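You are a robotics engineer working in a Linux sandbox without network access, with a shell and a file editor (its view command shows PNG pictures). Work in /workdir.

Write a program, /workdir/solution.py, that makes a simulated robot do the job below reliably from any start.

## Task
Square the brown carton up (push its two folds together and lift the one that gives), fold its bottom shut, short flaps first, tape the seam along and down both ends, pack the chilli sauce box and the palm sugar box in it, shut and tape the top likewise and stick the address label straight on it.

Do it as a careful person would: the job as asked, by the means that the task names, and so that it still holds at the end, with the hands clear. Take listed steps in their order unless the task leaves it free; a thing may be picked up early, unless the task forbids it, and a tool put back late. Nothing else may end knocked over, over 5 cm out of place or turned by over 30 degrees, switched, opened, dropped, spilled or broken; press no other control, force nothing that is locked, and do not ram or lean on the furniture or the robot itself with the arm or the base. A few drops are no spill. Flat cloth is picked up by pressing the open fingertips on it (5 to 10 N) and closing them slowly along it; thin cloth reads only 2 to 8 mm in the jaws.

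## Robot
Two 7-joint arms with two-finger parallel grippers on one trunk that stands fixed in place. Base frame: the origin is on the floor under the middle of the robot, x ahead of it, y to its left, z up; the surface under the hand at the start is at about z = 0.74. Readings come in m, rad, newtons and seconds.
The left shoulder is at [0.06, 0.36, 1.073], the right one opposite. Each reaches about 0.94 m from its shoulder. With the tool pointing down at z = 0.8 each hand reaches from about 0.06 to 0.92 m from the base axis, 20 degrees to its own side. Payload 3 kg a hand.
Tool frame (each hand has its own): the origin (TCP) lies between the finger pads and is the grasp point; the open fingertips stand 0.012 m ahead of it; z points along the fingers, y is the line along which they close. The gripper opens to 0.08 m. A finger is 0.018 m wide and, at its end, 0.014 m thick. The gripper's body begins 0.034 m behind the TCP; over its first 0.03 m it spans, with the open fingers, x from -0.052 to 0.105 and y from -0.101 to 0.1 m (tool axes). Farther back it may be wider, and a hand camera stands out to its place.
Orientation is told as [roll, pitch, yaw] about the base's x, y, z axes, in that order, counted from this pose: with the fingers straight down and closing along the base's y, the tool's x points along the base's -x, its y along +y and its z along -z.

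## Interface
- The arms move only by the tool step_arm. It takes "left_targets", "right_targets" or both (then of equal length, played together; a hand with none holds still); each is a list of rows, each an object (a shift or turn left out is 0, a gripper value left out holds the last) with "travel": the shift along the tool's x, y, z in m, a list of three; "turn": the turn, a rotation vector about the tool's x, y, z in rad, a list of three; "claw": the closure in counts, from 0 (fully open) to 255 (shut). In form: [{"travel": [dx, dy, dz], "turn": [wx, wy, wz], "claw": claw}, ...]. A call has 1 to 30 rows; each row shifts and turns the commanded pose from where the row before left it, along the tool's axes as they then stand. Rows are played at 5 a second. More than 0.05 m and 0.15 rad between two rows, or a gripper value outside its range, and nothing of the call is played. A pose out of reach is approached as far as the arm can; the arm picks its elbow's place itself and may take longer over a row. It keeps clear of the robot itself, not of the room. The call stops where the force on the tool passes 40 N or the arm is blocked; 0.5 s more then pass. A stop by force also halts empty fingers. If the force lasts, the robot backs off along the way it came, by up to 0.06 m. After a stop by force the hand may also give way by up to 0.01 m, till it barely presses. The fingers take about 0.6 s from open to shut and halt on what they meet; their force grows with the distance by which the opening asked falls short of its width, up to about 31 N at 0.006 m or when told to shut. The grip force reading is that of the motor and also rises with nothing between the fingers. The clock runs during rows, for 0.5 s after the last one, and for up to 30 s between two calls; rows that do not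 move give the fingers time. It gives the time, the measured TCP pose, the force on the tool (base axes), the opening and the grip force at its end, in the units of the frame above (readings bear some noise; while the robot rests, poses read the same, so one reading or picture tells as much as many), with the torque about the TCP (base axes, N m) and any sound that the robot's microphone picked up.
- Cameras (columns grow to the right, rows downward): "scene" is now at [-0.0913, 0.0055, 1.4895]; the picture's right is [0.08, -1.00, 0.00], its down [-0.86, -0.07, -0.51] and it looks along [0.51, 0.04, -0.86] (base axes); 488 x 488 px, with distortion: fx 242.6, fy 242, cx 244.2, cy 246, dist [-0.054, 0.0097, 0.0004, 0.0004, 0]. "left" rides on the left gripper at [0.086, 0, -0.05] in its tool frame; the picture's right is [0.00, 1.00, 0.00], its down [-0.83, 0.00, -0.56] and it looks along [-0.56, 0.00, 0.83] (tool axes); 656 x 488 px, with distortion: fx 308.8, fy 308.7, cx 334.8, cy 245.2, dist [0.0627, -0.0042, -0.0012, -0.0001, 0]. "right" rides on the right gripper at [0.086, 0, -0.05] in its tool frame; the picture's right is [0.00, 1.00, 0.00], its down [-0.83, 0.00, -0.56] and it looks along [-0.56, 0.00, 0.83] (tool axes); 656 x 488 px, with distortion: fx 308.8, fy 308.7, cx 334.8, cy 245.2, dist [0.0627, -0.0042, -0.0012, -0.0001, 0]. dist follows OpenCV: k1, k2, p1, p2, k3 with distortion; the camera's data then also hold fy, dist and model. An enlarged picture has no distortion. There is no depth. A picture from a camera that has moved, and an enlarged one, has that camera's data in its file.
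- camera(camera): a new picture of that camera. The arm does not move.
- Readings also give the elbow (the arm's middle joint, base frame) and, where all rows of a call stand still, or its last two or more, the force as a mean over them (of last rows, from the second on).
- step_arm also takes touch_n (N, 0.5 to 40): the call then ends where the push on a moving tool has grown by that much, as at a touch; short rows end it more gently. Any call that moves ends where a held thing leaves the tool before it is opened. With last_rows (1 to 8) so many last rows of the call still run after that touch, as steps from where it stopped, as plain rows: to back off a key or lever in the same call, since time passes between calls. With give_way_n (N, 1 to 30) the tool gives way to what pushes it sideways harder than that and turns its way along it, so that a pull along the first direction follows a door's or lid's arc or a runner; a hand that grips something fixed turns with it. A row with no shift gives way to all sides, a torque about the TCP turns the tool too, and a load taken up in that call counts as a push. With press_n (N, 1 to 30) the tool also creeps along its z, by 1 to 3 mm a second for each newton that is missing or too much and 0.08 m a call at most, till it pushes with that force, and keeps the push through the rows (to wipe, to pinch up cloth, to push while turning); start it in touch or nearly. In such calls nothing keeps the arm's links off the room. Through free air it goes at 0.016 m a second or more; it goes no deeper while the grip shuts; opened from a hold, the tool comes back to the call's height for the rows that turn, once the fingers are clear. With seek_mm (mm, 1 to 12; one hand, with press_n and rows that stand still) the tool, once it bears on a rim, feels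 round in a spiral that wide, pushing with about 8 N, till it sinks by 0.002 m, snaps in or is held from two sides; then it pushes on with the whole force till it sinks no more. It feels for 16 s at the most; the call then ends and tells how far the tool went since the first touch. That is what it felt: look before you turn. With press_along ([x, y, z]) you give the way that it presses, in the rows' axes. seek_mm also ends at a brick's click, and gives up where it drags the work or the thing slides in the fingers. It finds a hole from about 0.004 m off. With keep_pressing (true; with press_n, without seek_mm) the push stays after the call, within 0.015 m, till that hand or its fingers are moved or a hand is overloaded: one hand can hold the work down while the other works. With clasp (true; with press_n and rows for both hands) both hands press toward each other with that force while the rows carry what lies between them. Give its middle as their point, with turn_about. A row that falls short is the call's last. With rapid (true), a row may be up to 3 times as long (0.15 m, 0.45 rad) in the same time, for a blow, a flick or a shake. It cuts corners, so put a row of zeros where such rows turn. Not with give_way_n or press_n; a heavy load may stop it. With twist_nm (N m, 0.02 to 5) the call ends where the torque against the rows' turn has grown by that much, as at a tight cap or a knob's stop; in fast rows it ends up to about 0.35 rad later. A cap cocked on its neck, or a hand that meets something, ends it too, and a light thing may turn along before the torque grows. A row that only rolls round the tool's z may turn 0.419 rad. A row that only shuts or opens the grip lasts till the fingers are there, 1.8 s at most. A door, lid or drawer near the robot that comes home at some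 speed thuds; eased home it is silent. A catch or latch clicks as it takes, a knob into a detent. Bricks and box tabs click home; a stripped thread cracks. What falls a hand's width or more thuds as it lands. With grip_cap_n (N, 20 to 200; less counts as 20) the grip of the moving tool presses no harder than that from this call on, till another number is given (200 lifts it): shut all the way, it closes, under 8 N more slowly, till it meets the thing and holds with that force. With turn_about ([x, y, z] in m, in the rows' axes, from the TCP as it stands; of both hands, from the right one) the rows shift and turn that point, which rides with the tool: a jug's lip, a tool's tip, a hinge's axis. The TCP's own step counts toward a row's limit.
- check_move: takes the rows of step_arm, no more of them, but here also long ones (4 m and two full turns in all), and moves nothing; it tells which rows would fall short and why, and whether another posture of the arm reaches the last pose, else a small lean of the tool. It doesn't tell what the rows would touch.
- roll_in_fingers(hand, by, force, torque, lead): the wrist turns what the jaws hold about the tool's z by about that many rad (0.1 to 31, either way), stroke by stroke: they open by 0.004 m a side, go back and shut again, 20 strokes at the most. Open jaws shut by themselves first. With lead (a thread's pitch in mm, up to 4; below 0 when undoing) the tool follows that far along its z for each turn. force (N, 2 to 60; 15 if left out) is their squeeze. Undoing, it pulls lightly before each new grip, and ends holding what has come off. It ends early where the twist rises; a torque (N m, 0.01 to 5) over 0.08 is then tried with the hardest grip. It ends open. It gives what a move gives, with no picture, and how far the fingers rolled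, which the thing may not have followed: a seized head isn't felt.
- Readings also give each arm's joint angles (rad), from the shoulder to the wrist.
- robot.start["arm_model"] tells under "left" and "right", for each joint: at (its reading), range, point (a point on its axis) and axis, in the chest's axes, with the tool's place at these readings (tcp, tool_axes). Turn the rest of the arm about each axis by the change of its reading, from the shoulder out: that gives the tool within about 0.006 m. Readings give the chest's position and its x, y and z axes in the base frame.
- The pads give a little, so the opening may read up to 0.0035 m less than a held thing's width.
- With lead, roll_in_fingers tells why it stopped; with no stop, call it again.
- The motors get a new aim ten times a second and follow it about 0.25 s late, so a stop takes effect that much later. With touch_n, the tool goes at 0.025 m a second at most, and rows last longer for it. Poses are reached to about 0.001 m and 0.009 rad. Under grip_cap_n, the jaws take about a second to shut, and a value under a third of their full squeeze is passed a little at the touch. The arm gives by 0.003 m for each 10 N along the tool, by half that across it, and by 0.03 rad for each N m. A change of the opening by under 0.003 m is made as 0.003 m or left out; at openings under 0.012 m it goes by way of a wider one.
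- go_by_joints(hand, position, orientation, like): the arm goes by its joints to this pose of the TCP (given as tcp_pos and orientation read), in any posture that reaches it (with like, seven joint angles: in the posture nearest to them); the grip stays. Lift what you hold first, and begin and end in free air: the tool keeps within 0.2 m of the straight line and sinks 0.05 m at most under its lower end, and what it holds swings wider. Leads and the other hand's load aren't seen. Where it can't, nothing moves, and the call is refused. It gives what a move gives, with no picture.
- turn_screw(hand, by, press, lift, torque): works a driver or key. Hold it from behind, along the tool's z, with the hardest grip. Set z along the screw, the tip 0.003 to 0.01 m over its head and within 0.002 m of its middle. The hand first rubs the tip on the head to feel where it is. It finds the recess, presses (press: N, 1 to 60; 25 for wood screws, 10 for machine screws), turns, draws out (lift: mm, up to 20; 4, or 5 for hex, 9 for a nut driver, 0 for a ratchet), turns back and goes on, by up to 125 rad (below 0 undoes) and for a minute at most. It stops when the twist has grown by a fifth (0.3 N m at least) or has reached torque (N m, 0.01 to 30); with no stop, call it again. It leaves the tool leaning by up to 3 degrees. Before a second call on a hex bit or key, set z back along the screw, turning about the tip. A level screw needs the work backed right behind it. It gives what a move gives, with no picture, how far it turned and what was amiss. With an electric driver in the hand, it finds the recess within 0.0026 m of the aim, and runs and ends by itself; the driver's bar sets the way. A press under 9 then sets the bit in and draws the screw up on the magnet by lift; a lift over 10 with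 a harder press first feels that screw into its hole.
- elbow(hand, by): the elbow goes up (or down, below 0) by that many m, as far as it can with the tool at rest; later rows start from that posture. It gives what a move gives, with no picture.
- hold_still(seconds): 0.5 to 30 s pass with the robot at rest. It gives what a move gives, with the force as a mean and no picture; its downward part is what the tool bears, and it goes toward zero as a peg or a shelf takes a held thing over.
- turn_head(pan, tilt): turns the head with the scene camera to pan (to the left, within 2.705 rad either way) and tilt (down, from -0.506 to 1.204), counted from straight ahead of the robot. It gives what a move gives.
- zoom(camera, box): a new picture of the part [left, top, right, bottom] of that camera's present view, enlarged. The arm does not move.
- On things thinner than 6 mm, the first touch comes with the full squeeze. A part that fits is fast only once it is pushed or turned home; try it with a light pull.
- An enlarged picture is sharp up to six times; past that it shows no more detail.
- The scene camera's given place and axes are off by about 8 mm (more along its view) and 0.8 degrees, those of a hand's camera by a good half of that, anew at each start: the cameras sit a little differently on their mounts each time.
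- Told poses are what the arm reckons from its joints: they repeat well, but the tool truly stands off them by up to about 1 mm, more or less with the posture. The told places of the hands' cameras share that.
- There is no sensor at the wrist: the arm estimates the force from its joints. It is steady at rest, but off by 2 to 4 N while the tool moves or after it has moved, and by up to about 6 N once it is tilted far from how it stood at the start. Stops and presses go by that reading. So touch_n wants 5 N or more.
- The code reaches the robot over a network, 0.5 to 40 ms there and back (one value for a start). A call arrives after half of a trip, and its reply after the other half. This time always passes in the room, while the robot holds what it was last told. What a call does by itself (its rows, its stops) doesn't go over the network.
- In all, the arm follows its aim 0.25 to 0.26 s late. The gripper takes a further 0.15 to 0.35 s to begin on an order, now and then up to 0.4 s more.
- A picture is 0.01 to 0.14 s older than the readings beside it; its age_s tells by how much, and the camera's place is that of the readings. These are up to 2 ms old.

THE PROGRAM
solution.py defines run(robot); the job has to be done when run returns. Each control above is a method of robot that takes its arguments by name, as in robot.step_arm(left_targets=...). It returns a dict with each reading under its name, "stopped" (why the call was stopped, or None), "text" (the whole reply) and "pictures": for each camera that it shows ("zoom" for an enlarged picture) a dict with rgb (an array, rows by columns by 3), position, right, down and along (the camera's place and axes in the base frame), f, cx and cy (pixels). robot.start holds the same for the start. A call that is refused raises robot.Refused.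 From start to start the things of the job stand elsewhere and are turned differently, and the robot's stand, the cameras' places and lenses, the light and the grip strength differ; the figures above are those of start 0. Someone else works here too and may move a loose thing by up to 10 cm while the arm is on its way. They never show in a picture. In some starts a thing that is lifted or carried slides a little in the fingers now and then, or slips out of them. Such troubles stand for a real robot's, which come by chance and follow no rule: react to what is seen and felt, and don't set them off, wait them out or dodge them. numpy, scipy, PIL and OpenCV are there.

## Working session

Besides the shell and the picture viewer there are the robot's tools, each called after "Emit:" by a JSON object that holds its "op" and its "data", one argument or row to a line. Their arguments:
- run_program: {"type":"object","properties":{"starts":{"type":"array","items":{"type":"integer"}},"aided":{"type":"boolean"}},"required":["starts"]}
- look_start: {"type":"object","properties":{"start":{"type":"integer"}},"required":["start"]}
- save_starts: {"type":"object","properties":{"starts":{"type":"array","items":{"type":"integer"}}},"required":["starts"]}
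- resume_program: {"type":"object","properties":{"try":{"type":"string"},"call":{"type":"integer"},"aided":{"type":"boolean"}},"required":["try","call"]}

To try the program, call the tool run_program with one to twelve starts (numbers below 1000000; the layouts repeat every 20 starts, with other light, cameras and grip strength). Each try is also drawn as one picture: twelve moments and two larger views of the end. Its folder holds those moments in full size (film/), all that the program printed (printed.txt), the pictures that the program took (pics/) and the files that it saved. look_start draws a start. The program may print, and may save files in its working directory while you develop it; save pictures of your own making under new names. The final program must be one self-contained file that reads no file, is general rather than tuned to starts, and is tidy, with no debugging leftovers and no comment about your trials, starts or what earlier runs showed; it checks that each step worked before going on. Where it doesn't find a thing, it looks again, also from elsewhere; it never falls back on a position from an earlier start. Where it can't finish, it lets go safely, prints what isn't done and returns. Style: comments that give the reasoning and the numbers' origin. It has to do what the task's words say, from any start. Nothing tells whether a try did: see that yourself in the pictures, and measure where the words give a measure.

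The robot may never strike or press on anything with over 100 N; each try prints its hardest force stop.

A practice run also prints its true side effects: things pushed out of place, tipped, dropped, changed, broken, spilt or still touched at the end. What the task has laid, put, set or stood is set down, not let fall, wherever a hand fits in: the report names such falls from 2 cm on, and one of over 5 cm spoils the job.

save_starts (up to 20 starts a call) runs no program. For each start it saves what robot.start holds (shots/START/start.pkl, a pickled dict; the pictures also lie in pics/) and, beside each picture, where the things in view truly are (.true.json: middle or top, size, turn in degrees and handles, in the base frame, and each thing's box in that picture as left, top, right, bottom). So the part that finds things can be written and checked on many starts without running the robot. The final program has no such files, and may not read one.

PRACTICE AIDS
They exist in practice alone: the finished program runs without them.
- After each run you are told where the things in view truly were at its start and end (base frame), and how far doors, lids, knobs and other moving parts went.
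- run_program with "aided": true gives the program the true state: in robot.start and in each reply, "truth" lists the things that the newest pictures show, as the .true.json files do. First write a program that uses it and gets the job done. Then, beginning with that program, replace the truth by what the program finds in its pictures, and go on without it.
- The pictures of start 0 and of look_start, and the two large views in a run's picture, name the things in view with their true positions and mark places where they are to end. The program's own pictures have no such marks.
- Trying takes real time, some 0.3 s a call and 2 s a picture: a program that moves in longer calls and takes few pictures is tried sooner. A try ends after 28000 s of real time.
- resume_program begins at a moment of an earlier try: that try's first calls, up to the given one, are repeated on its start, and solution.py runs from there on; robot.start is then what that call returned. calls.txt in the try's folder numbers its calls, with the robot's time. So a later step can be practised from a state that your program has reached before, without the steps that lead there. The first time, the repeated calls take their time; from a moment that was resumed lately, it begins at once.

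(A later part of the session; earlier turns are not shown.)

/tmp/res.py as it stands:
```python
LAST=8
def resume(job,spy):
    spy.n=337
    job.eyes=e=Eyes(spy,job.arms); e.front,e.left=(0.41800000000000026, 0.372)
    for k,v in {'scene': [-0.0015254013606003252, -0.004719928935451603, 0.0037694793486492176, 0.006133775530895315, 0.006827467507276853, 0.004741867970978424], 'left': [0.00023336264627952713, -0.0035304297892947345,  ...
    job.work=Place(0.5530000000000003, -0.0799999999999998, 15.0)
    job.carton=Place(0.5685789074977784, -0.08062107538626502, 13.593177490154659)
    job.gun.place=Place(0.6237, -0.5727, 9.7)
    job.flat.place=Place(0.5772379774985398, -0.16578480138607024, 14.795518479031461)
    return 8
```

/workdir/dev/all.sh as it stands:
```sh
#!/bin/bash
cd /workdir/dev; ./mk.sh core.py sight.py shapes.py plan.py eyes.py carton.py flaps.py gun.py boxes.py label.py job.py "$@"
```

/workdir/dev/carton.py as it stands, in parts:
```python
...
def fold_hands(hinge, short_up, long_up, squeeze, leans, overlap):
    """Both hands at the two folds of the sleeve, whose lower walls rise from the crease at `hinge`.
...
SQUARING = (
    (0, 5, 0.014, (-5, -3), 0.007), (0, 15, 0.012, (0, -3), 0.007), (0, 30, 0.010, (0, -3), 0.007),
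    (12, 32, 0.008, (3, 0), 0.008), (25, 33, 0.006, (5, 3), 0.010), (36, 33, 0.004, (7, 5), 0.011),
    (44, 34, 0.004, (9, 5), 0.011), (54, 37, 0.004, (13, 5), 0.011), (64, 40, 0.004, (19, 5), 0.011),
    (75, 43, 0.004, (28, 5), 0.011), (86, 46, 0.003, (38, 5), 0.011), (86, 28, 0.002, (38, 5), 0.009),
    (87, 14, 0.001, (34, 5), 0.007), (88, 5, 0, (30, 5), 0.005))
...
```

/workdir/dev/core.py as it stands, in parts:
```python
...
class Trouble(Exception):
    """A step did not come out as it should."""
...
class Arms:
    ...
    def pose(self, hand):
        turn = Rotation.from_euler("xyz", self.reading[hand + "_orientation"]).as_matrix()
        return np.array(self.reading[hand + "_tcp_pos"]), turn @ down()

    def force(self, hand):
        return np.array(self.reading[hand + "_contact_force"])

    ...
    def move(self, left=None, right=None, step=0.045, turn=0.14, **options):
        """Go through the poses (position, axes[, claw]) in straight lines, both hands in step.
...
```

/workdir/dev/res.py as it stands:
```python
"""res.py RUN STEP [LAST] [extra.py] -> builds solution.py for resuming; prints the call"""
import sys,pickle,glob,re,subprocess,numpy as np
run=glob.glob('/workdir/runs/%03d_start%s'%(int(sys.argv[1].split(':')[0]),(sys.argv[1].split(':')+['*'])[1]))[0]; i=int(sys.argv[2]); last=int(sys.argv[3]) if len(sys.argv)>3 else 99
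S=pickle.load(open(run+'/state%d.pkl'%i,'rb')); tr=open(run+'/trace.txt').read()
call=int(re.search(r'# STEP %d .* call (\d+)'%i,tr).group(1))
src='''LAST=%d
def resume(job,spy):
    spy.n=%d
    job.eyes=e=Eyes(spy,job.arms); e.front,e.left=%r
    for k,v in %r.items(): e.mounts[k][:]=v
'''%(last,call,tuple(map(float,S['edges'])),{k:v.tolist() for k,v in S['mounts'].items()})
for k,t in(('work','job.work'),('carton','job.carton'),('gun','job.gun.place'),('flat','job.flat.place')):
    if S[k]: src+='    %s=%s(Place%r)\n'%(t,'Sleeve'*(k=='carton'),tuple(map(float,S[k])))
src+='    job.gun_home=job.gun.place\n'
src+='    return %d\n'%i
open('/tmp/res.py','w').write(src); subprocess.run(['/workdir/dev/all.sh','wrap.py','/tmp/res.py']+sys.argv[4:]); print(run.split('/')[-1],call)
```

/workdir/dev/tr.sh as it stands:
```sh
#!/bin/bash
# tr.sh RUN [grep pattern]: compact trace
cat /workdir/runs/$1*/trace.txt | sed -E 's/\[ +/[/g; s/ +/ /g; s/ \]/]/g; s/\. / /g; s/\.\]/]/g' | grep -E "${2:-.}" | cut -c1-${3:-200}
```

View /tmp/m.png

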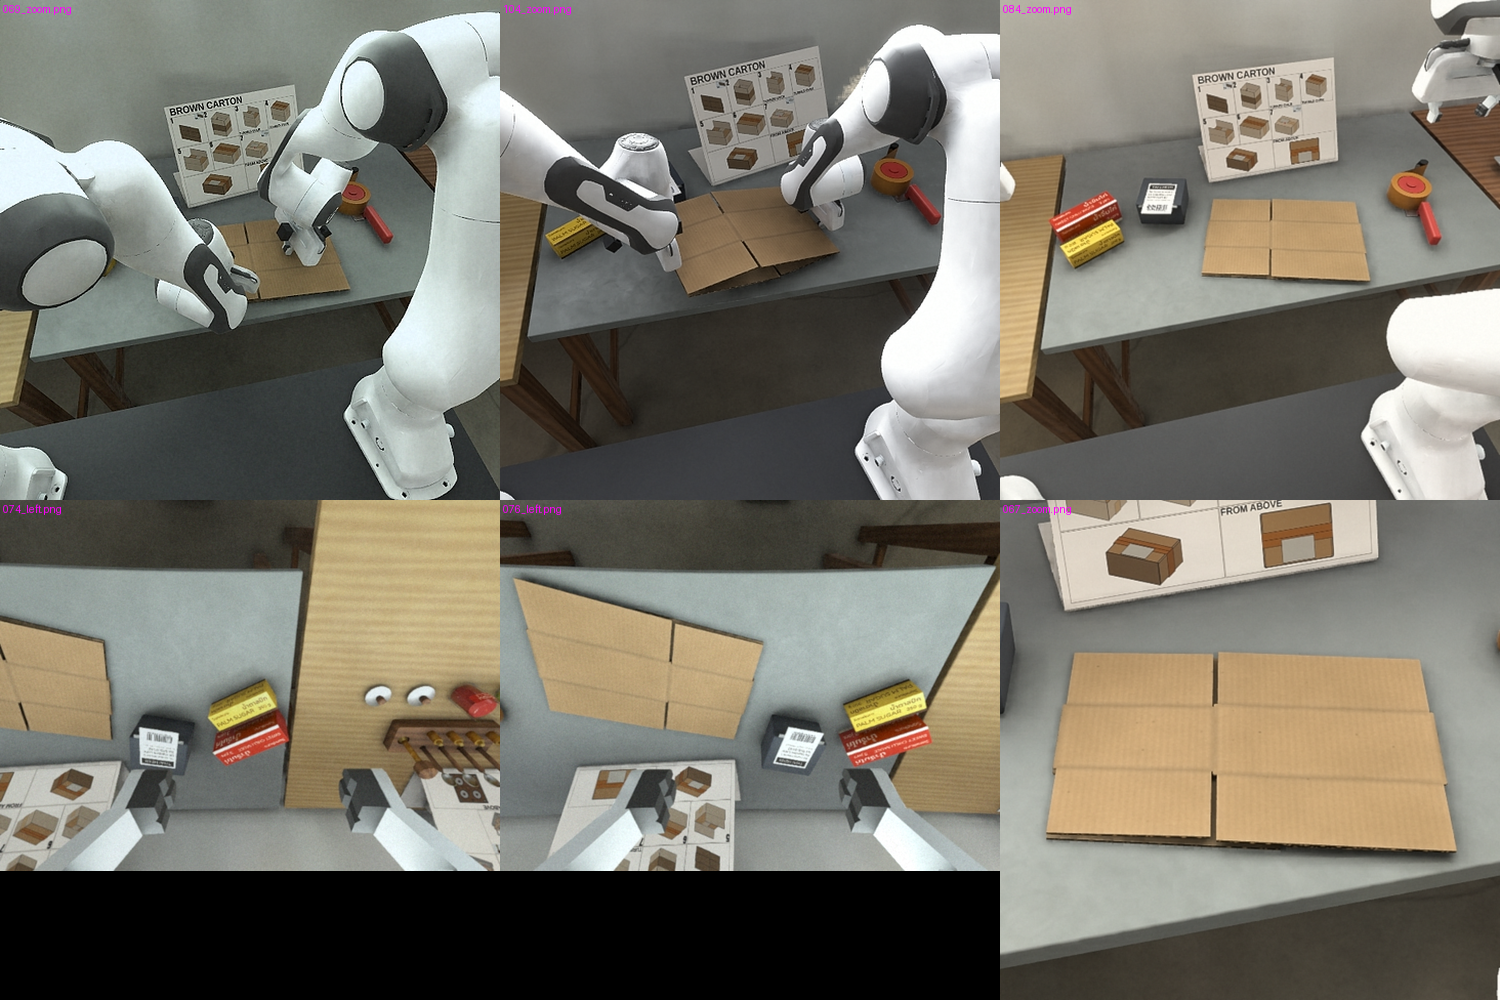

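```bash
cd /workdir/dev; for r in 095_start204 095_start219 095_start206 095_start200 095_start211 095_start212 090_start210 090_start217 090_start204; do echo $r; ./tr.sh $r 'slide_flat|take_folds|open_sleeve' 300 | sed -E 's/ w[0-9.]+ q\[[^]]*\]//g; s/[lr]\[[-0-9.]+ [-0-9.]+ /[/g' | awk '{n=$4; if($4=="make_room") n=$5; sub(/^.*:[0-9]+ /,""); if(n!=l) printf "\n  %s ", n; l=n; printf "%s | ", $0}' | cut -c1-400 | grep -v ":814\|^$"; done
```

```text
095_start204
  slide_flat:768 [0.918] F[-2 -2 2] [0.922] F[-1 -1 1]  | [0.773] F[-1 -1 1] [0.776] F[0 -1 2]  | [0.766] F[-5 5 13] [0.767] F[-4 -1 15]  | 
  slide_flat:769 [0.766] F[2 -6 11] [0.768] F[1 -6 11]  | 
  slide_flat:770 [0.918] F[-1 -0 0] [0.921] F[0 -4 0]  | 
  take_folds:815 [0.756] F[-2 -1 2] [0.754] F[-1 -3 0]  | 
  take_folds:818 [0.756] F[-7 16 7] [0.756] F[3 -16 1]  | 
  open_sleeve:828 [0.772] F[-4 15 1] [0.755] F[4 -16 2]  | [0.806] F[-4 15 3] [0.755] F[4 -16 1]  | [0.865] F[-3 16 7] [0.755] F[4 -18 1]  | [0.872] F[-6 12 7] [0.789] F[3 -14 2]  | [0.874] F[-5 13 7] [0.823] F[3 -11 3]  | [0.872] F[-4 12 8] [0.845] F[1 -15 8]  | [0.876] F[-3 7 -2] [0.864] F[1 -8 4]  | [0.884] F[-1 4 -0] [0.88] F[1 -4 2]  | [0.893] F[-2 3 -1] [0.895] F[-0 -4 -0]  | [0.901] F[-2 1 
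  open_sleeve:830 [0.848] F[-1 -0 -1] [0.92] F[-0 -2 1]  | 
095_start219
  slide_flat:768 [0.921] F[-0 -3 -1] [0.92] F[0 1 1]  | [0.776] F[-0 -2 -0] [0.774] F[-0 1 0]  | [0.766] F[-2 0 7] [0.767] F[-5 3 20]  | 
  slide_flat:769 [0.765] F[3 -4 7] [0.767] F[4 -1 16]  | 
  slide_flat:770 [0.92] F[1 -2 -1] [0.919] F[-0 2 -1]  | 
  take_folds:815 [0.755] F[-0 -2 -0] [0.755] F[-1 -1 -2]  | 
  take_folds:818 [0.754] F[-6 16 4] [0.757] F[6 -16 -1]  | 
  open_sleeve:828 [0.771] F[-5 15 0] [0.757] F[6 -16 -2]  | [0.804] F[-6 16 2] [0.757] F[4 -16 -3]  | [0.865] F[-6 17 7] [0.758] F[6 -18 -2]  | [0.871] F[-5 16 8] [0.791] F[4 -13 -1]  | [0.873] F[-4 15 8] [0.825] F[3 -11 3]  | [0.872] F[-6 14 7] [0.846] F[3 -14 7]  | [0.875] F[-4 10 5] [0.863] F[0 -7 6]  | [0.882] F[-2 0 -1] [0.88] F[-0 -2 2]  | [0.892] F[-0 0 -1] [0.896] F[0 1 -1]  | [0.9] F[-0 -
  open_sleeve:830 [0.847] F[-0 -3 -1] [0.92] F[-1 1 0]  | 
095_start206
  slide_flat:768 [0.918] F[-1 -0 1] [0.921] F[-0 0 1]  | [0.773] F[-1 -0 0] [0.775] F[-0 2 -0]  | [0.764] F[-4 2 10] [0.767] F[-7 1 16]  | 
  slide_flat:769 [0.764] F[2 -2 9] [0.767] F[-1 -6 15]  | 
  slide_flat:770 [0.919] F[0 -0 1] [0.92] F[-2 2 -0]  | 
  take_folds:815 [0.754] F[-0 -0 0] [0.755] F[0 0 1]  | 
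  take_folds:818 [0.754] F[-6 13 4] [0.756] F[2 -12 -1]  | 
  open_sleeve:828 [0.772] F[-4 13 -1] [0.756] F[2 -12 -1]  | [0.804] F[-4 12 2] [0.755] F[4 -11 -1]  | [0.863] F[-4 12 4] [0.756] F[4 -11 -1]  | [0.87] F[-4 12 4] [0.789] F[2 -8 0]  | [0.871] F[-4 12 6] [0.824] F[1 -8 2]  | [0.87] F[-6 11 6] [0.846] F[1 -12 6]  | [0.874] F[-4 12 6] [0.865] F[2 -9 5]  | [0.882] F[-2 5 2] [0.882] F[1 -1 2]  | [0.89] F[-2 2 0] [0.896] F[1 -2 -1]  | [0.899] F[-2 2 1] 
  open_sleeve:830 [0.846] F[-1 0 2] [0.92] F[-0 -0 -1]  | 
095_start200
  slide_flat:768 [0.921] F[-0 -0 1] [0.918] F[0 0 -0]  | [0.776] F[-0 1 1] [0.774] F[-1 2 0]  | [0.766] F[-1 2 14] [0.767] F[-7 -0 24]  | 
  slide_flat:769 [0.766] F[-5 7 16] [0.767] F[-3 9 19]  | 
  slide_flat:770 [0.92] F[-0 -0 1] [0.919] F[1 3 -2]  | 
  take_folds:815 [0.754] F[-2 1 6] [0.754] F[1 3 -1]  | 
  take_folds:818 [0.755] F[-4 13 4] [0.755] F[3 -11 -2]  | 
  open_sleeve:828 [0.771] F[-3 13 0] [0.755] F[3 -12 -3]  | [0.804] F[-4 14 0] [0.754] F[3 -13 -3]  | [0.864] F[-5 15 6] [0.755] F[4 -13 -2]  | [0.87] F[-3 15 6] [0.789] F[2 -8 0]  | [0.872] F[-2 14 6] [0.823] F[3 -8 1]  | [0.871] F[-3 14 7] [0.845] F[2 -14 7]  | [0.874] F[-4 15 7] [0.864] F[2 -13 9]  | [0.882] F[0 4 2] [0.88] F[2 -2 1]  | [0.891] F[-0 1 1] [0.895] F[1 -2 -3]  | [0.899] F[-0 0 1] 
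  open_sleeve:830 [0.847] F[-0 0 -1] [0.92] F[-0 2 0]  | 
095_start211
  slide_flat:768 [0.922] F[-2 1 -0] [0.92] F[-0 -2 2]  | [0.777] F[-2 -0 -1] [0.775] F[0 -2 1]  | [0.766] F[-2 2 7] [0.767] F[-6 -0 19]  | 
  slide_flat:769 [0.766] F[-1 -4 6] [0.767] F[-2 -6 18]  | 
  slide_flat:770 [0.922] F[-1 -1 -1] [0.92] F[1 -2 2]  | 
  take_folds:815 [0.755] F[-1 -0 2] [0.755] F[1 -1 2]  | 
  take_folds:818 [0.754] F[-6 14 5] [0.756] F[5 -15 2]  | 
  open_sleeve:828 [0.771] F[-6 13 0] [0.756] F[5 -15 1]  | [0.804] F[-5 17 1] [0.755] F[5 -17 0]  | [0.832] F[-1 3 0] [0.753] F[3 -4 0] stopped in row 7 (right hand): the force on the tool passed its limit at 40 N (the readings are from after the stop); the command | 
095_start212
  slide_flat:768 [0.92] F[-1 1 1] [0.921] F[-1 -1 -1]  | [0.775] F[0 1 1] [0.774] F[-2 -0 -0]  | [0.765] F[-1 4 12] [0.768] F[-5 3 22]  | 
  slide_flat:769 [0.765] F[-1 -4 8] [0.768] F[-4 -8 19]  | 
  slide_flat:770 [0.92] F[0 0 -1] [0.92] F[1 0 -1]  | 
  take_folds:815 [0.755] F[-0 0 1] [0.754] F[-1 -1 -1]  | 
  take_folds:818 [0.754] F[-6 16 6] [0.755] F[5 -14 -0]  | 
  open_sleeve:828 [0.772] F[-5 13 -0] [0.755] F[5 -14 -1]  | [0.804] F[-6 15 0] [0.755] F[5 -14 -2]  | [0.863] F[-7 16 5] [0.755] F[5 -15 -1]  | [0.87] F[-6 14 4] [0.788] F[3 -12 0]  | [0.872] F[-7 15 7] [0.823] F[4 -12 3]  | [0.87] F[-8 16 8] [0.845] F[4 -18 8]  | [0.874] F[-6 16 8] [0.864] F[5 -14 10]  | [0.885] F[-6 16 8] [0.885] F[2 -13 11]  | [0.891] F[-1 2 -1] [0.894] F[1 -2 -2]  | [0.899] F
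  open_sleeve:830 [0.846] F[-0 0 0] [0.919] F[-1 -0 -1]  | 
090_start210
  slide_flat:724 [0.917] F[1 -0 1] [0.92] F[-0 -0 -1]  | [0.772] F[2 1 0] [0.774] F[-1 0 -0]  | [0.765] F[-3 6 13] [0.768] F[-6 2 18]  | 
  slide_flat:725 [0.765] F[2 -2 13] [0.768] F[0 -7 14]  | 
  slide_flat:726 [0.918] F[-0 0 -0] [0.92] F[1 -1 -1]  | 
  take_folds:770 [0.92] F[1 1 0] [0.92] F[0 -1 -1]  | [0.772] F[2 1 -0] [0.772] F[-1 -2 -1]  | 
  take_folds:771 [0.754] F[1 2 0] [0.754] F[1 -0 3]  | 
  take_folds:773 [0.754] F[-6 16 6] [0.756] F[5 -14 0]  | 
  open_sleeve:783 [0.771] F[-4 14 0] [0.756] F[4 -14 -0]  | [0.805] F[-4 15 2] [0.756] F[5 -14 -0]  | [0.865] F[-5 15 6] [0.756] F[6 -14 -0]  | [0.871] F[-5 15 6] [0.79] F[3 -12 -0]  | [0.874] F[-5 14 7] [0.823] F[3 -9 2]  | [0.872] F[-4 14 8] [0.846] F[6 -14 8]  | [0.876] F[-5 14 8] [0.865] F[3 -13 8]  | [0.886] F[-6 15 9] [0.885] F[1 -12 10]  | [0.892] F[-1 4 0] [0.895] F[1 -4 1]  | [0.9] F[1 3 
  open_sleeve:785 [0.847] F[2 1 2] [0.92] F[-0 0 0]  | 
090_start217
  slide_flat:724 [0.92] F[0 -1 0] [0.921] F[-1 -1 0]  | [0.774] F[-0 1 -0] [0.776] F[1 0 -0]  | [0.765] F[-2 3 9] [0.768] F[-6 2 14]  | 
  slide_flat:725 [0.765] F[3 -2 8] [0.767] F[3 -4 14]  | 
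  slide_flat:726 [0.919] F[0 1 1] [0.92] F[-1 -0 0]  | 
  take_folds:770 [0.921] F[-0 0 0] [0.92] F[-1 -0 0]  | [0.772] F[-0 1 -0] [0.772] F[-0 1 -2]  | 
  take_folds:771 [0.755] F[0 -0 1] [0.754] F[-1 -0 0]  | 
  take_folds:773 [0.754] F[-8 16 7] [0.756] F[3 -14 -1]  | 
  open_sleeve:783 [0.771] F[-6 14 -1] [0.756] F[4 -15 -2]  | [0.805] F[-6 14 1] [0.756] F[5 -12 -2]  | [0.865] F[-6 16 6] [0.756] F[4 -15 -3]  | [0.871] F[-6 14 6] [0.789] F[5 -13 -1]  | [0.872] F[-7 13 6] [0.823] F[3 -10 2]  | [0.871] F[-7 12 6] [0.846] F[4 -14 6]  | [0.875] F[-6 16 7] [0.864] F[3 -11 8]  | [0.883] F[-2 4 -0] [0.879] F[1 -4 -1]  | [0.892] F[-1 2 -2] [0.894] F[0 -3 -2]  | [0.9] F[
  open_sleeve:785 [0.847] F[-0 -0 -0] [0.92] F[0 -0 -2]  | 
090_start204
  slide_flat:724 [0.92] F[-2 0 -1] [0.919] F[-1 -2 0]  | [0.777] F[-2 1 2] [0.775] F[-1 -2 2]  | [0.766] F[-3 1 9] [0.767] F[-8 -2 21]  | 
  slide_flat:725 [0.766] F[0 -5 8] [0.768] F[1 -9 17]  | 
  slide_flat:726 [0.92] F[-2 -1 1] [0.919] F[0 -2 -2]  | 
  take_folds:770 [0.919] F[-1 -1 4] [0.92] F[1 -2 -0]  | [0.77] F[-2 2 1] [0.772] F[-1 -2 0]  | 
  take_folds:771 [0.754] F[-2 1 5] [0.754] F[-2 -1 2]  | 
  take_folds:773 [0.754] F[-0 -1 2] [0.754] F[1 -0 1] stopped in row 4 (left hand): the force on the tool passed its limit at 40 N (the readings are from after the stop); the commanded | 
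```

```bash
cd /workdir/dev; cat > /tmp/x.py <<'E'
def open_sleeve(arms, hinge):
    for shape in SQUARING[:2]:
        arms.move(*fold_hands(hinge, *shape), step=0.006)
    for k in range(17,31,2):
        arms.move(*fold_hands(hinge, 0,k,0.012-0.002*(k-15)/15,(0,-3),0.007), step=0.006)
        o=arms.robot.zoom(camera='scene',box=[150,200,330,380]); print(k,arms.force('left'),arms.force('right'),arms.pose('right')[0][2],[(t['name'][13:],t['centre'][2],t.get('angle')) for t in o['truth'] if 'wall' in t['name']])
    arms.robot.camera(camera='right'); arms.robot.camera(camera='left')
    raise Trouble('x')
E
python3 res.py 95:211 1 2 /tmp/x.py; grep -n "" /workdir/runs/095_start211/calls.txt | sed -n 80,84p | cut -c1-150
```

```text
1622 /workdir/solution.py
095_start211 82
80:80 85.4 s zoom
81:81 85.4 s zoom
82:82 85.5 s zoom
83:83 89.2 s step_arm
84:84 90.7 s step_arm
```

```bash
cd /workdir/dev; ls; wc -l core.py sight.py shapes.py plan.py eyes.py carton.py flaps.py gun.py boxes.py label.py job.py wrap.py; cat /tmp/x.py
```

```text
all.sh
base.py
boxes.py
carton.py
clr.py
core.py
dbg.py
dry.py
e1.py
e2.py
e3.py
edges.pkl
eyes.py
findset.py
flaps.py
gun.py
gunset.py
ikset.py
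job.py
kin.py
label.py
layouts.pkl
lib.py
locset.py
mk.sh
mont.py
old
plan.py
res.py
rollset.py
rooms.py
shapes.py
sight.py
sq.py
sq17.py
sweep.py
sweep2.py
tapeset.py
tr.sh
truth.py
vis.py
works.pkl
wrap.py
xdrop.py
  235 core.py
  225 sight.py
   42 shapes.py
   50 plan.py
  139 eyes.py
  219 carton.py
   92 flaps.py
  179 gun.py
   70 boxes.py
   49 label.py
  194 job.py
   82 wrap.py
 1576 total
def open_sleeve(arms, hinge):
    for shape in SQUARING[:2]:
        arms.move(*fold_hands(hinge, *shape), step=0.006)
    for k in range(17,31,2):
        arms.move(*fold_hands(hinge, 0,k,0.012-0.002*(k-15)/15,(0,-3),0.007), step=0.006)
        o=arms.robot.zoom(camera='scene',box=[150,200,330,380]); print(k,arms.force('left'),arms.force('right'),arms.pose('right')[0][2],[(t['name'][13:],t['centre'][2],t.get('angle')) for t in o['truth'] if 'wall' in t['name']])
    arms.robot.camera(camera='right'); arms.robot.camera(camera='left')
    raise Trouble('x')
```

```bash
cd /workdir/dev; cat core.py; cat carton.py
```

```text
from contextlib import suppress

import cv2
import numpy as np
from scipy import ndimage, optimize
from scipy.spatial.transform import Rotation

X, Y, Z = np.eye(3)
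HANDS = ("left", "right")
TABLE = 0.74
TIP = 0.012  # the fingertips stand this far ahead of the TCP
OPEN, SHUT = 0, 255


class Trouble(Exception):
    """A step did not come out as it should."""


class Blocked(Trouble):
    """A hand did not get where it was to go."""


class Short(Blocked):
    """A pose is out of the arm's reach."""


class Slipped(Trouble):
    """The held thing left the fingers."""


# ---------------------------------------------------------------- geometry

def sin(degrees):
    return np.sin(np.radians(degrees))


def cos(degrees):
    return np.cos(np.radians(degrees))


def unit(v):
    return np.asarray(v, float) / np.linalg.norm(v)


def rot(axis, degrees):
    return Rotation.from_rotvec(unit(axis) * np.radians(degrees)).as_matrix()


def wrap(degrees, period=360):
    return (degrees + period / 2) % period - period / 2


def at_height(p, z):
    return np.array([p[0], p[1], z])


def down(yaw=0):
    """Fingers straight down; at yaw 0 they close along y and the camera is on the robot's side."""
    return rot(Z, yaw) @ np.diag([-1.0, 1.0, -1.0])


def leaning(outward, lean):
    """Wrist leant `lean` degrees toward the level direction `outward`, camera on that side."""
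    z = -cos(lean) * Z - sin(lean) * outward
    x = cos(lean) * outward - sin(lean) * Z
    return np.column_stack([x, np.cross(z, x), z])


def claw(opening):
    return int(round(255 * (1 - opening / 0.08)))


def raised(pose, by, *closure):
    return (pose[0] + by * Z, pose[1], *closure)


class Place:
    """A spot on the table with a heading: local x and y are shifted and turned, z stays the height."""
    SLACK = np.array([0.001, 0.001, 0.3])  # changes of about the same weight in a fit

    def __init__(self, x, y, yaw=0.0):
        self.origin = np.array([x, y, 0.0])
        self.yaw = yaw
        self.axes = rot(Z, yaw)

    def __call__(self, *p):
        return self.origin + self.axes @ np.ravel(p)

    def points(self, local):
        return self.origin + local @ self.axes.T

    def local(self, p):
        return (np.asarray(p) - self.origin) @ self.axes

    def way(self, poses):
        return [(self(p), self.axes @ R, *rest) for p, R, *rest in poses]

    def toward(self, other, share):
        spot = self.origin + share * (other.origin - self.origin)
        return Place(*spot[:2], self.yaw + share * (other.yaw - self.yaw))

    def changed(self, x, y, yaw):
        return Place(self.origin[0] + x, self.origin[1] + y, self.yaw + yaw)

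    def moved(self, x, y):
        return Place(*self(x, y, 0)[:2], self.yaw)

    def turned(self, degrees):
        return self.changed(0, 0, degrees)

    def near(self, other, distance, degrees):
        return np.linalg.norm(self.origin - other.origin) < distance and abs(wrap(self.yaw - other.yaw)) < degrees

    def __repr__(self):
        return f"({self.origin[0]:.4f}, {self.origin[1]:.4f}, {self.yaw:.1f} deg)"


# ---------------------------------------------------------------- motion
REST = {"left": (np.array([0.42, 0.33, 1.08]), down()), "right": (np.array([0.45, -0.52, 1.14]), down())}
ELBOW_UP = (0, -0.1, 0, 2.4, 0, 0.85, 0)


class Arms:
    """Turns poses in the base frame into the relative rows of step_arm."""

    def __init__(self, robot):
        self.robot = robot
        self.reading = robot.start
        self.aim = {hand: self.pose(hand) for hand in HANDS}

    def pose(self, hand):
        turn = Rotation.from_euler("xyz", self.reading[hand + "_orientation"]).as_matrix()
        return np.array(self.reading[hand + "_tcp_pos"]), turn @ down()

    def force(self, hand):
        return np.array(self.reading[hand + "_contact_force"])

    def width(self, hand):
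        return self.reading[hand + "_width"]

    def holds(self, hand):
        return self.reading[hand + "_finger_force"] > 10 and self.width(hand) > 0.01

    def heard(self, sound):
        return any(sound in line for line in self.reading["text"].splitlines() if line.startswith("heard"))

    def move(self, left=None, right=None, step=0.045, turn=0.14, **options):
        """Go through the poses (position, axes[, claw]) in straight lines, both hands in step.

        `step` (m) and `turn` (rad) are the longest row, at 5 rows a second.  Returns True where
        an asked-for touch ended the move; any other stop, or falling short, raises Trouble.
        """
        ways = {hand: way if isinstance(way, list) else [way]
                for hand, way in zip(HANDS, (left, right)) if way is not None}
        rows = {hand: [] for hand in ways}
        poses = {hand: [self.aim[hand]] for hand in ways}
        for goals in zip(*ways.values()):
            legs = []
            for hand, goal in zip(ways, goals):
                p, R = poses[hand][-1]
                legs.append((hand, p, R, goal[0] - p, Rotation.from_matrix(R.T @ goal[1]).as_rotvec(), goal[2:]))
            count = max(max(np.linalg.norm(leg[3]) / step, np.linalg.norm(leg[4]) / turn) for leg in legs)
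            count = max(1, int(np.ceil(count - 1e-6)))
            for hand, p, R, shift, spin, closure in legs:
                for i in range(1, count + 1):
                    row = {"travel": (poses[hand][-1][1].T @ shift / count).tolist(), "turn": (spin / count).tolist()}
                    if closure and i == 1:
                        row["claw"] = int(closure[0])
                    rows[hand].append(row)
                    poses[hand].append((p + shift * i / count, R @ Rotation.from_rotvec(spin * i / count).as_matrix()))
        total = len(next(iter(rows.values())))
        for first in range(0, total, 30):
            for hand in ways:
                self.aim[hand] = poses[hand][min(first + 30, total)]
            reading = self.robot.step_arm(**{hand + "_targets": rows[hand][first:first + 30] for hand in ways}, **options)
            if self.take(reading, ways, "touch_n" in options):
                return True
        return False

    def take(self, reading, moved, touching=False):
        """Note a call's reply.  After a stop, or a pose out of reach, the rows go on from where the hand is."""
        self.reading, stopped = reading, reading["stopped"]
        short = {hand: line for hand in moved for line in reading["text"].splitlines()
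                 if line.startswith(hand + " hand out of reach") and self.off_aim(hand, 0.003)}
        for hand in HANDS:
            if hand in short or stopped:
                self.aim[hand] = self.pose(hand)
        if stopped and "left the tool" in stopped:
            raise Slipped(stopped)
        if stopped and not touching:
            raise Blocked(stopped)
        if short:
            raise Short(" ".join(short.values()))
        return bool(stopped)

    def swing(self, hand, pose, like):
        """Go by the joints, into the posture nearest to `like`, so that what follows starts well within their range."""
        turn = Rotation.from_matrix(pose[1] @ down().T).as_euler("xyz")
        try:
            reading = self.robot.go_by_joints(hand=hand, position=pose[0].tolist(), orientation=turn.tolist(), like=list(like))
        except self.robot.Refused as refusal:
            raise Trouble(str(refusal))
        self.take(reading, [hand])
        self.aim[hand] = self.pose(hand)

    def off_aim(self, hand, distance):
        (p, R), (aim_p, aim_R) = self.pose(hand), self.aim[hand]
        return np.linalg.norm(p - aim_p) > distance or Rotation.from_matrix(R.T @ aim_R).magnitude() > 10 * distance

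    def go(self, hand, way, **options):
        return self.move(**{hand: way}, **options)

    def shifted(self, hand, by, *closure):
        p, R = self.aim[hand]
        return (p + by, R, *closure)

    def shift(self, hand, by, **options):
        return self.go(hand, self.shifted(hand, by), **options)

    def grip(self, hand, closure, **options):
        self.take(self.robot.step_arm(**{hand + "_targets": [{"claw": int(closure)}]}, **options), [hand])
        return self.width(hand)

    def rest(self, seconds=0.5):
        self.take(self.robot.hold_still(seconds=seconds), [])

    def withdraw(self, *hands):
        """Straight up over everything on the table, then out of the head's view."""
        for hand in hands or HANDS:
            p, R = self.aim[hand]
            if np.linalg.norm(p - REST[hand][0]) > 0.005:
                if p[2] < 1.05:
                    with suppress(Short):
                        self.go(hand, (at_height(p, 1.05), R))
                self.swing(hand, REST[hand], ELBOW_UP)
# ---------------------------------------------------------------- carton
# In the carton's place, y runs along the seam to the left and x away from the robot.
HALF_LONG, HALF_WIDE = 0.122, 0.087  # to the middle of the board, which is 4 mm thick
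BOARD = 0.002                        # half that thickness
WALL, FLAP = 0.101, 0.086
RIM_BOTTOM_UP = TABLE + FLAP + WALL  # height of the long flaps' creases; the short flaps' lie a board lower
RIM_UPRIGHT = TABLE + BOARD + WALL
# Postures for level hands at the carton's ends that keep the elbows up and leave the wrists room to roll.
LEVEL_POSTURE = {"left": (-0.4, 0.85, 0.95, 2.4, 2.0, 0.95, -1.7), "right": (-0.5, 0.8, 0.2, 1.85, 1.0, 1.8, -1.1)}


class Sleeve(Place):
    """The carton's place, with its short walls `skew` degrees out of square: against x, or as it lies against z."""
    SLACK = np.array([0.001, 0.001, 0.3, 0.1])

    def __init__(self, place, skew=0.0, lying=False):
        super().__init__(*place.origin[:2], place.yaw)
        self.skew, self.lying = skew, lying

    def points(self, local):
        lever = local[..., 2:] - TABLE if self.lying else local[..., :1]
        return super().points(local - lever * sin(self.skew) * Y)

    def changed(self, x, y, yaw, skew=0.0):
        return Sleeve(super().changed(x, y, yaw), self.skew + skew, self.lying)


def walls(low, high):
    """The corners of the walls' outer faces; the creases lie on the inner ones, so each edge has a notch."""
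    return np.vstack([block((-HALF_WIDE - BOARD, HALF_WIDE + BOARD), (-0.119, 0.119), (low, high)),
                      block((-0.084, 0.084), (-HALF_LONG - BOARD, HALF_LONG + BOARD), (low + 2 * BOARD, high - 2 * BOARD))])


def foot(rim):
    return TABLE + 2 * BOARD * (rim == RIM_UPRIGHT)


def flap_tips(rim, angles):
    return np.array([(side * (HALF_WIDE + FLAP * sin(angle)), y, rim + FLAP * cos(angle))
                     for side, angle in zip((-1, 1), angles) for y in (-0.1175, 0.1175)])


def shut_shape(rim):
    lids = block((-0.085, 0.085), (-0.1175, 0.1175), (TABLE, rim + BOARD))
    return [(np.vstack([walls(foot(rim), rim - BOARD), lids]), "brown")]


def open_shape(rim, angles=(0, 0)):
    """The walls up to the rim, and the flaps, of which the near and the far one lean out by these angles."""
    flaps = np.vstack([walls(rim - 2 * BOARD, rim + FLAP)[8:], walls(rim - 2 * BOARD, rim)[:8], flap_tips(rim, angles)])
    return [(walls(foot(rim), rim), "brown"), (flaps, None)]


# Let go after squaring, the sleeve springs back by 15 to 20 degrees; the clasp for turning it then sets it square.
LYING = [(np.vstack([block((-0.137, 0.137), (-0.1175, 0.1175), (TABLE, TABLE + 0.171)),
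                     block((-0.133, 0.133), (-0.124, 0.124), (TABLE + 0.006, TABLE + 0.165))]), "brown")]


def slide_flat(arms, start, end):
    """Press on the flat carton with both hands and slide it; they lean so that a far one can be reached."""
    def hands(place, height):
        return place.way([(np.array([-0.045, 0.105, height]), leaning(unit(Y - X), 20), SHUT),
                          (np.array([0, -0.085, height]), leaning(-Y, 20), SHUT)])

    pressing = TABLE + 4 * BOARD + 0.012  # the leaning fingertips then lie 2 mm under the upper face, at about 6 N
    for height, step in ((0.92, 0.045), (pressing + 0.015, 0.045), (pressing, 0.004)):
        arms.move(*hands(start, height), step=step)
    arms.move(*map(list, zip(*[hands(start.toward(end, share), pressing) for share in np.linspace(0, 1, 7)[1:]])), step=0.015)
    arms.move(*hands(end, 0.92))


def fold_hands(hinge, short_up, long_up, squeeze, leans, overlap):
    """Both hands at the two folds of the sleeve, whose lower walls rise from the crease at `hinge`.

    Each fold bears on the inner side of a pair of fingers, `overlap` above their tips.
    """
    long_out, short_out = rot(X, long_up) @ -Z, rot(X, -short_up) @ -Z
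    crease = (TABLE + 2 * BOARD * cos(min(short_up, long_up))) * Z
    folds = (crease + 0.24 * rot(X, long_up) @ Y, crease - 0.17 * rot(X, -short_up) @ Y)
    across = unit(folds[0] - folds[1])
    poses = []
    for side, fold, lean in zip((1, -1), folds, leans):
        R = leaning(side * Y, lean)
        # The creases lie on the board's inner face; the finger meets the outer edge of one of the two walls.
        edge = fold + 2 * BOARD * max(side * long_out, -side * short_out, key=lambda out: out @ R[:, 0])
        p = edge - side * across * squeeze / 2 - R @ (-0.009, 0, TIP - overlap)
        p[2] = max(p[2], TABLE + 0.0025 + TIP * cos(lean) + 0.009 * abs(sin(lean)))
        poses += hinge.way([(p, R, claw(0.06))])
    return poses


# Rise of the short and the long wall (deg), squeeze (m), the hands' leans (deg) and overlap (m).
# Once the left fold is up, the two folds are kept level, so that the push runs square to the fingers.
# The creases spring back, so they are bent on to 132 degrees (they lock at 135) before the long wall is
# laid down.  The left hand leans just enough to clear the wall above it.
SQUARING = (
    (0, 5, 0.014, (-5, -3), 0.007), (0, 15, 0.012, (0, -3), 0.007), (0, 30, 0.010, (0, -3), 0.007),
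    (12, 32, 0.008, (3, 0), 0.008), (25, 33, 0.006, (5, 3), 0.010), (36, 33, 0.004, (7, 5), 0.011),
    (44, 34, 0.004, (9, 5), 0.011), (54, 37, 0.004, (13, 5), 0.011), (64, 40, 0.004, (19, 5), 0.011),
    (75, 43, 0.004, (28, 5), 0.011), (86, 46, 0.003, (38, 5), 0.011), (86, 28, 0.002, (38, 5), 0.009),
    (87, 14, 0.001, (34, 5), 0.007), (88, 5, 0, (30, 5), 0.005))


def squeeze(arms, place):
    """How hard (N) the two hands push toward each other along the place's y."""
    return (arms.force("left") - arms.force("right")) @ place.axes @ Y / 2


def take_folds(arms, hinge):
    """Bring the hands down beside the flat carton and against its two folds; tells whether they found both."""
    wide = fold_hands(hinge, 0, 0, -0.016, (-5, -3), 0.008)
    for height in (0.92, 0.772):
        arms.move(*[(at_height(p, height), R, c) for p, R, c in wide])
    if arms.move(*wide, step=0.004, touch_n=12):
        return False
    with suppress(Blocked):
        arms.move(*fold_hands(hinge, 0, 0, 0.014, (-5, -3), 0.008), step=0.003)
        if squeeze(arms, hinge) > 5:
            return True
    arms.move(*[raised(pose, 0.003) for pose in wide], step=0.01)
    return False


def open_sleeve(arms, hinge):
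    """Push the folds together and lift the left one; ends with the sleeve lying on its long wall."""
    for shape in SQUARING:
        arms.move(*fold_hands(hinge, *shape), step=0.006)  # slowly, since the creases resist a quick bend
    along = hinge.axes @ Y
    arms.move([arms.shifted("left", 0.02 * along), arms.shifted("left", 0.03 * along + 0.08 * Z)],
              [arms.shifted("right", -0.03 * along), arms.shifted("right", -0.08 * along)], step=0.02)


def clasp_hands(place, point, roll, lean, gap):
    """Both hands with their spread fingertips on the end walls at `point` = (x, z).

    At roll 0 the cameras point down, at 90 toward the robot, at 180 up; `lean` swings the wrists
    toward the cameras' side, about the line through the fingertips.
    """
    poses = []
    for side in (1, -1):
        R = rot(Y, roll) @ leaning(side * Y, 90 + lean)
        reach = TIP * cos(lean) + 0.009 * abs(sin(lean))
        tip = np.array([point[0], side * (HALF_LONG + BOARD + gap + reach - TIP * cos(lean)), point[1]])
        poses += place.way([(tip - TIP * R[:, 2], R, claw(0.045))])
    return poses


def level_hands(arms, carton):
    for hand, pose in zip(HANDS, clasp_hands(carton, (0, 1.05), 90, 0, 0.08)):
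        arms.swing(hand, pose, LEVEL_POSTURE[hand])


def tip_over(arms, start, end, outline, point, lean=0):
    """Clasp the carton by its end walls at `point`, turn its near side up and set it down at `end`.

    `outline` is (half depth, height) of the carton as it stands; the wrists end `lean` degrees over level.
    """
    corners = np.array([(x - point[0], 0, z - point[1]) for x in (-outline[0], outline[0])
                        for z in (TABLE, TABLE + outline[1])])
    # 4 mm too close make 10 N.  A leaning sleeve takes twice that to come square, and only once it is off the table.
    for gap, lift, step in ((0.05, 0.05, 0.045), (0.03, 0, 0.02), (0.006, 0, 0.008), (-0.001, 0, 0.0015), (-0.004, 0.012, 0.0012)):
        arms.move(*clasp_hands(start, (point[0], point[1] + lift), 90, 0, gap), step=step)
    if squeeze(arms, start) < 4:
        raise Trouble("the carton is not between the hands")
    last_x = -(rot(Y, 90) @ corners.mean(0))[0]
    way = []
    for share in np.linspace(0, 1, 13):
        height = TABLE - min((corners @ rot(Y, 90 * share).T)[:, 2])
        x = point[0] + share * (last_x - point[0])
        way.append(clasp_hands(start.toward(end, share), (x, height + 0.015), 90 + 90 * share, share * lean, -0.004))
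    arms.move(*map(list, zip(*way)), step=0.015)
    arms.move(*clasp_hands(end, (last_x, height - 0.001), 180, lean, -0.004), step=0.003)
    if squeeze(arms, end) < 4:
        raise Slipped("the carton slipped from between the hands")
    arms.move(*clasp_hands(end, (last_x, height), 180, lean, 0.03), step=0.005)


def stand_bottom_up(arms, carton, work):
    """Stand the lying sleeve on its far flaps; held high up, so that the hands' bodies clear the table."""
    carton = carton.moved(0, -0.1 * sin(carton.skew))  # where it will be once the hands have pushed it square
    level_hands(arms, carton)
    tip_over(arms, carton, work, (WALL / 2 + FLAP, 2 * (HALF_WIDE + BOARD)), (0, 0.875))


def stand_upright(arms, carton, work):
    """Two quarter turns, each with the fingers on the end walls themselves, clear of the loose flaps."""
    depth, height = HALF_WIDE + BOARD, RIM_BOTTOM_UP + 2 * BOARD - TABLE
    level_hands(arms, carton)
    tip_over(arms, carton, work, (depth, height), (-0.05, 0.877))
    arms.move(*clasp_hands(work, (0.0155, 0.87), 135, 0, 0.05))
    tip_over(arms, work, work, (height / 2, 2 * depth), (0.0155, 0.87), lean=20)


def side_hands(place, half, top, gap):
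    """Both hands pointing down, their open fingers flat on the two walls that lie `half` from the middle."""
    return place.way([(np.array([0, side * (half + gap), top - 0.025]) - R @ (-0.009, 0, TIP), R, OPEN)
                      for side in (1, -1) for R in [leaning(side * Y, 15)]])


def swivel(arms, start, end, half, top):
    """Take the shut carton between both hands and slide it from `start` to `end`."""
    now = np.degrees(np.arctan2(*(arms.aim["left"][0] - arms.aim["right"][0])[:2]))
    if abs(now + start.yaw) > 35:
        over = [side_hands(start.turned(-share * (now + start.yaw)), 0.15, top + 0.1, 0) for share in (2 / 3, 1 / 3)]
        arms.move(*map(list, zip(*over)))
    arms.move(*[[raised(pose, 0.1, OPEN), pose] for pose in side_hands(start, half, top, 0.015)])
    arms.move(*side_hands(start, half, top, -0.002), step=0.004)
    way = [side_hands(start.toward(end, share), half, top, -0.002) for share in np.linspace(0, 1, 10)[1:]]
    arms.move(*map(list, zip(*way)), step=0.02)
    clear = side_hands(end, half, top, 0.015)
    arms.move(*clear, step=0.005)
    arms.move(*[raised(pose, 0.1) for pose in clear])


def turn_round(arms, carton, work, top):
    """Swap the carton's ends in three turns, as the arms would cross beyond about 60 degrees."""
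    swivel(arms, carton, work.turned(45), HALF_LONG + BOARD, top)
    swivel(arms, work.turned(-45), work.turned(45), HALF_WIDE + BOARD, top)
    swivel(arms, work.turned(-45), work, HALF_LONG + BOARD, top)
```

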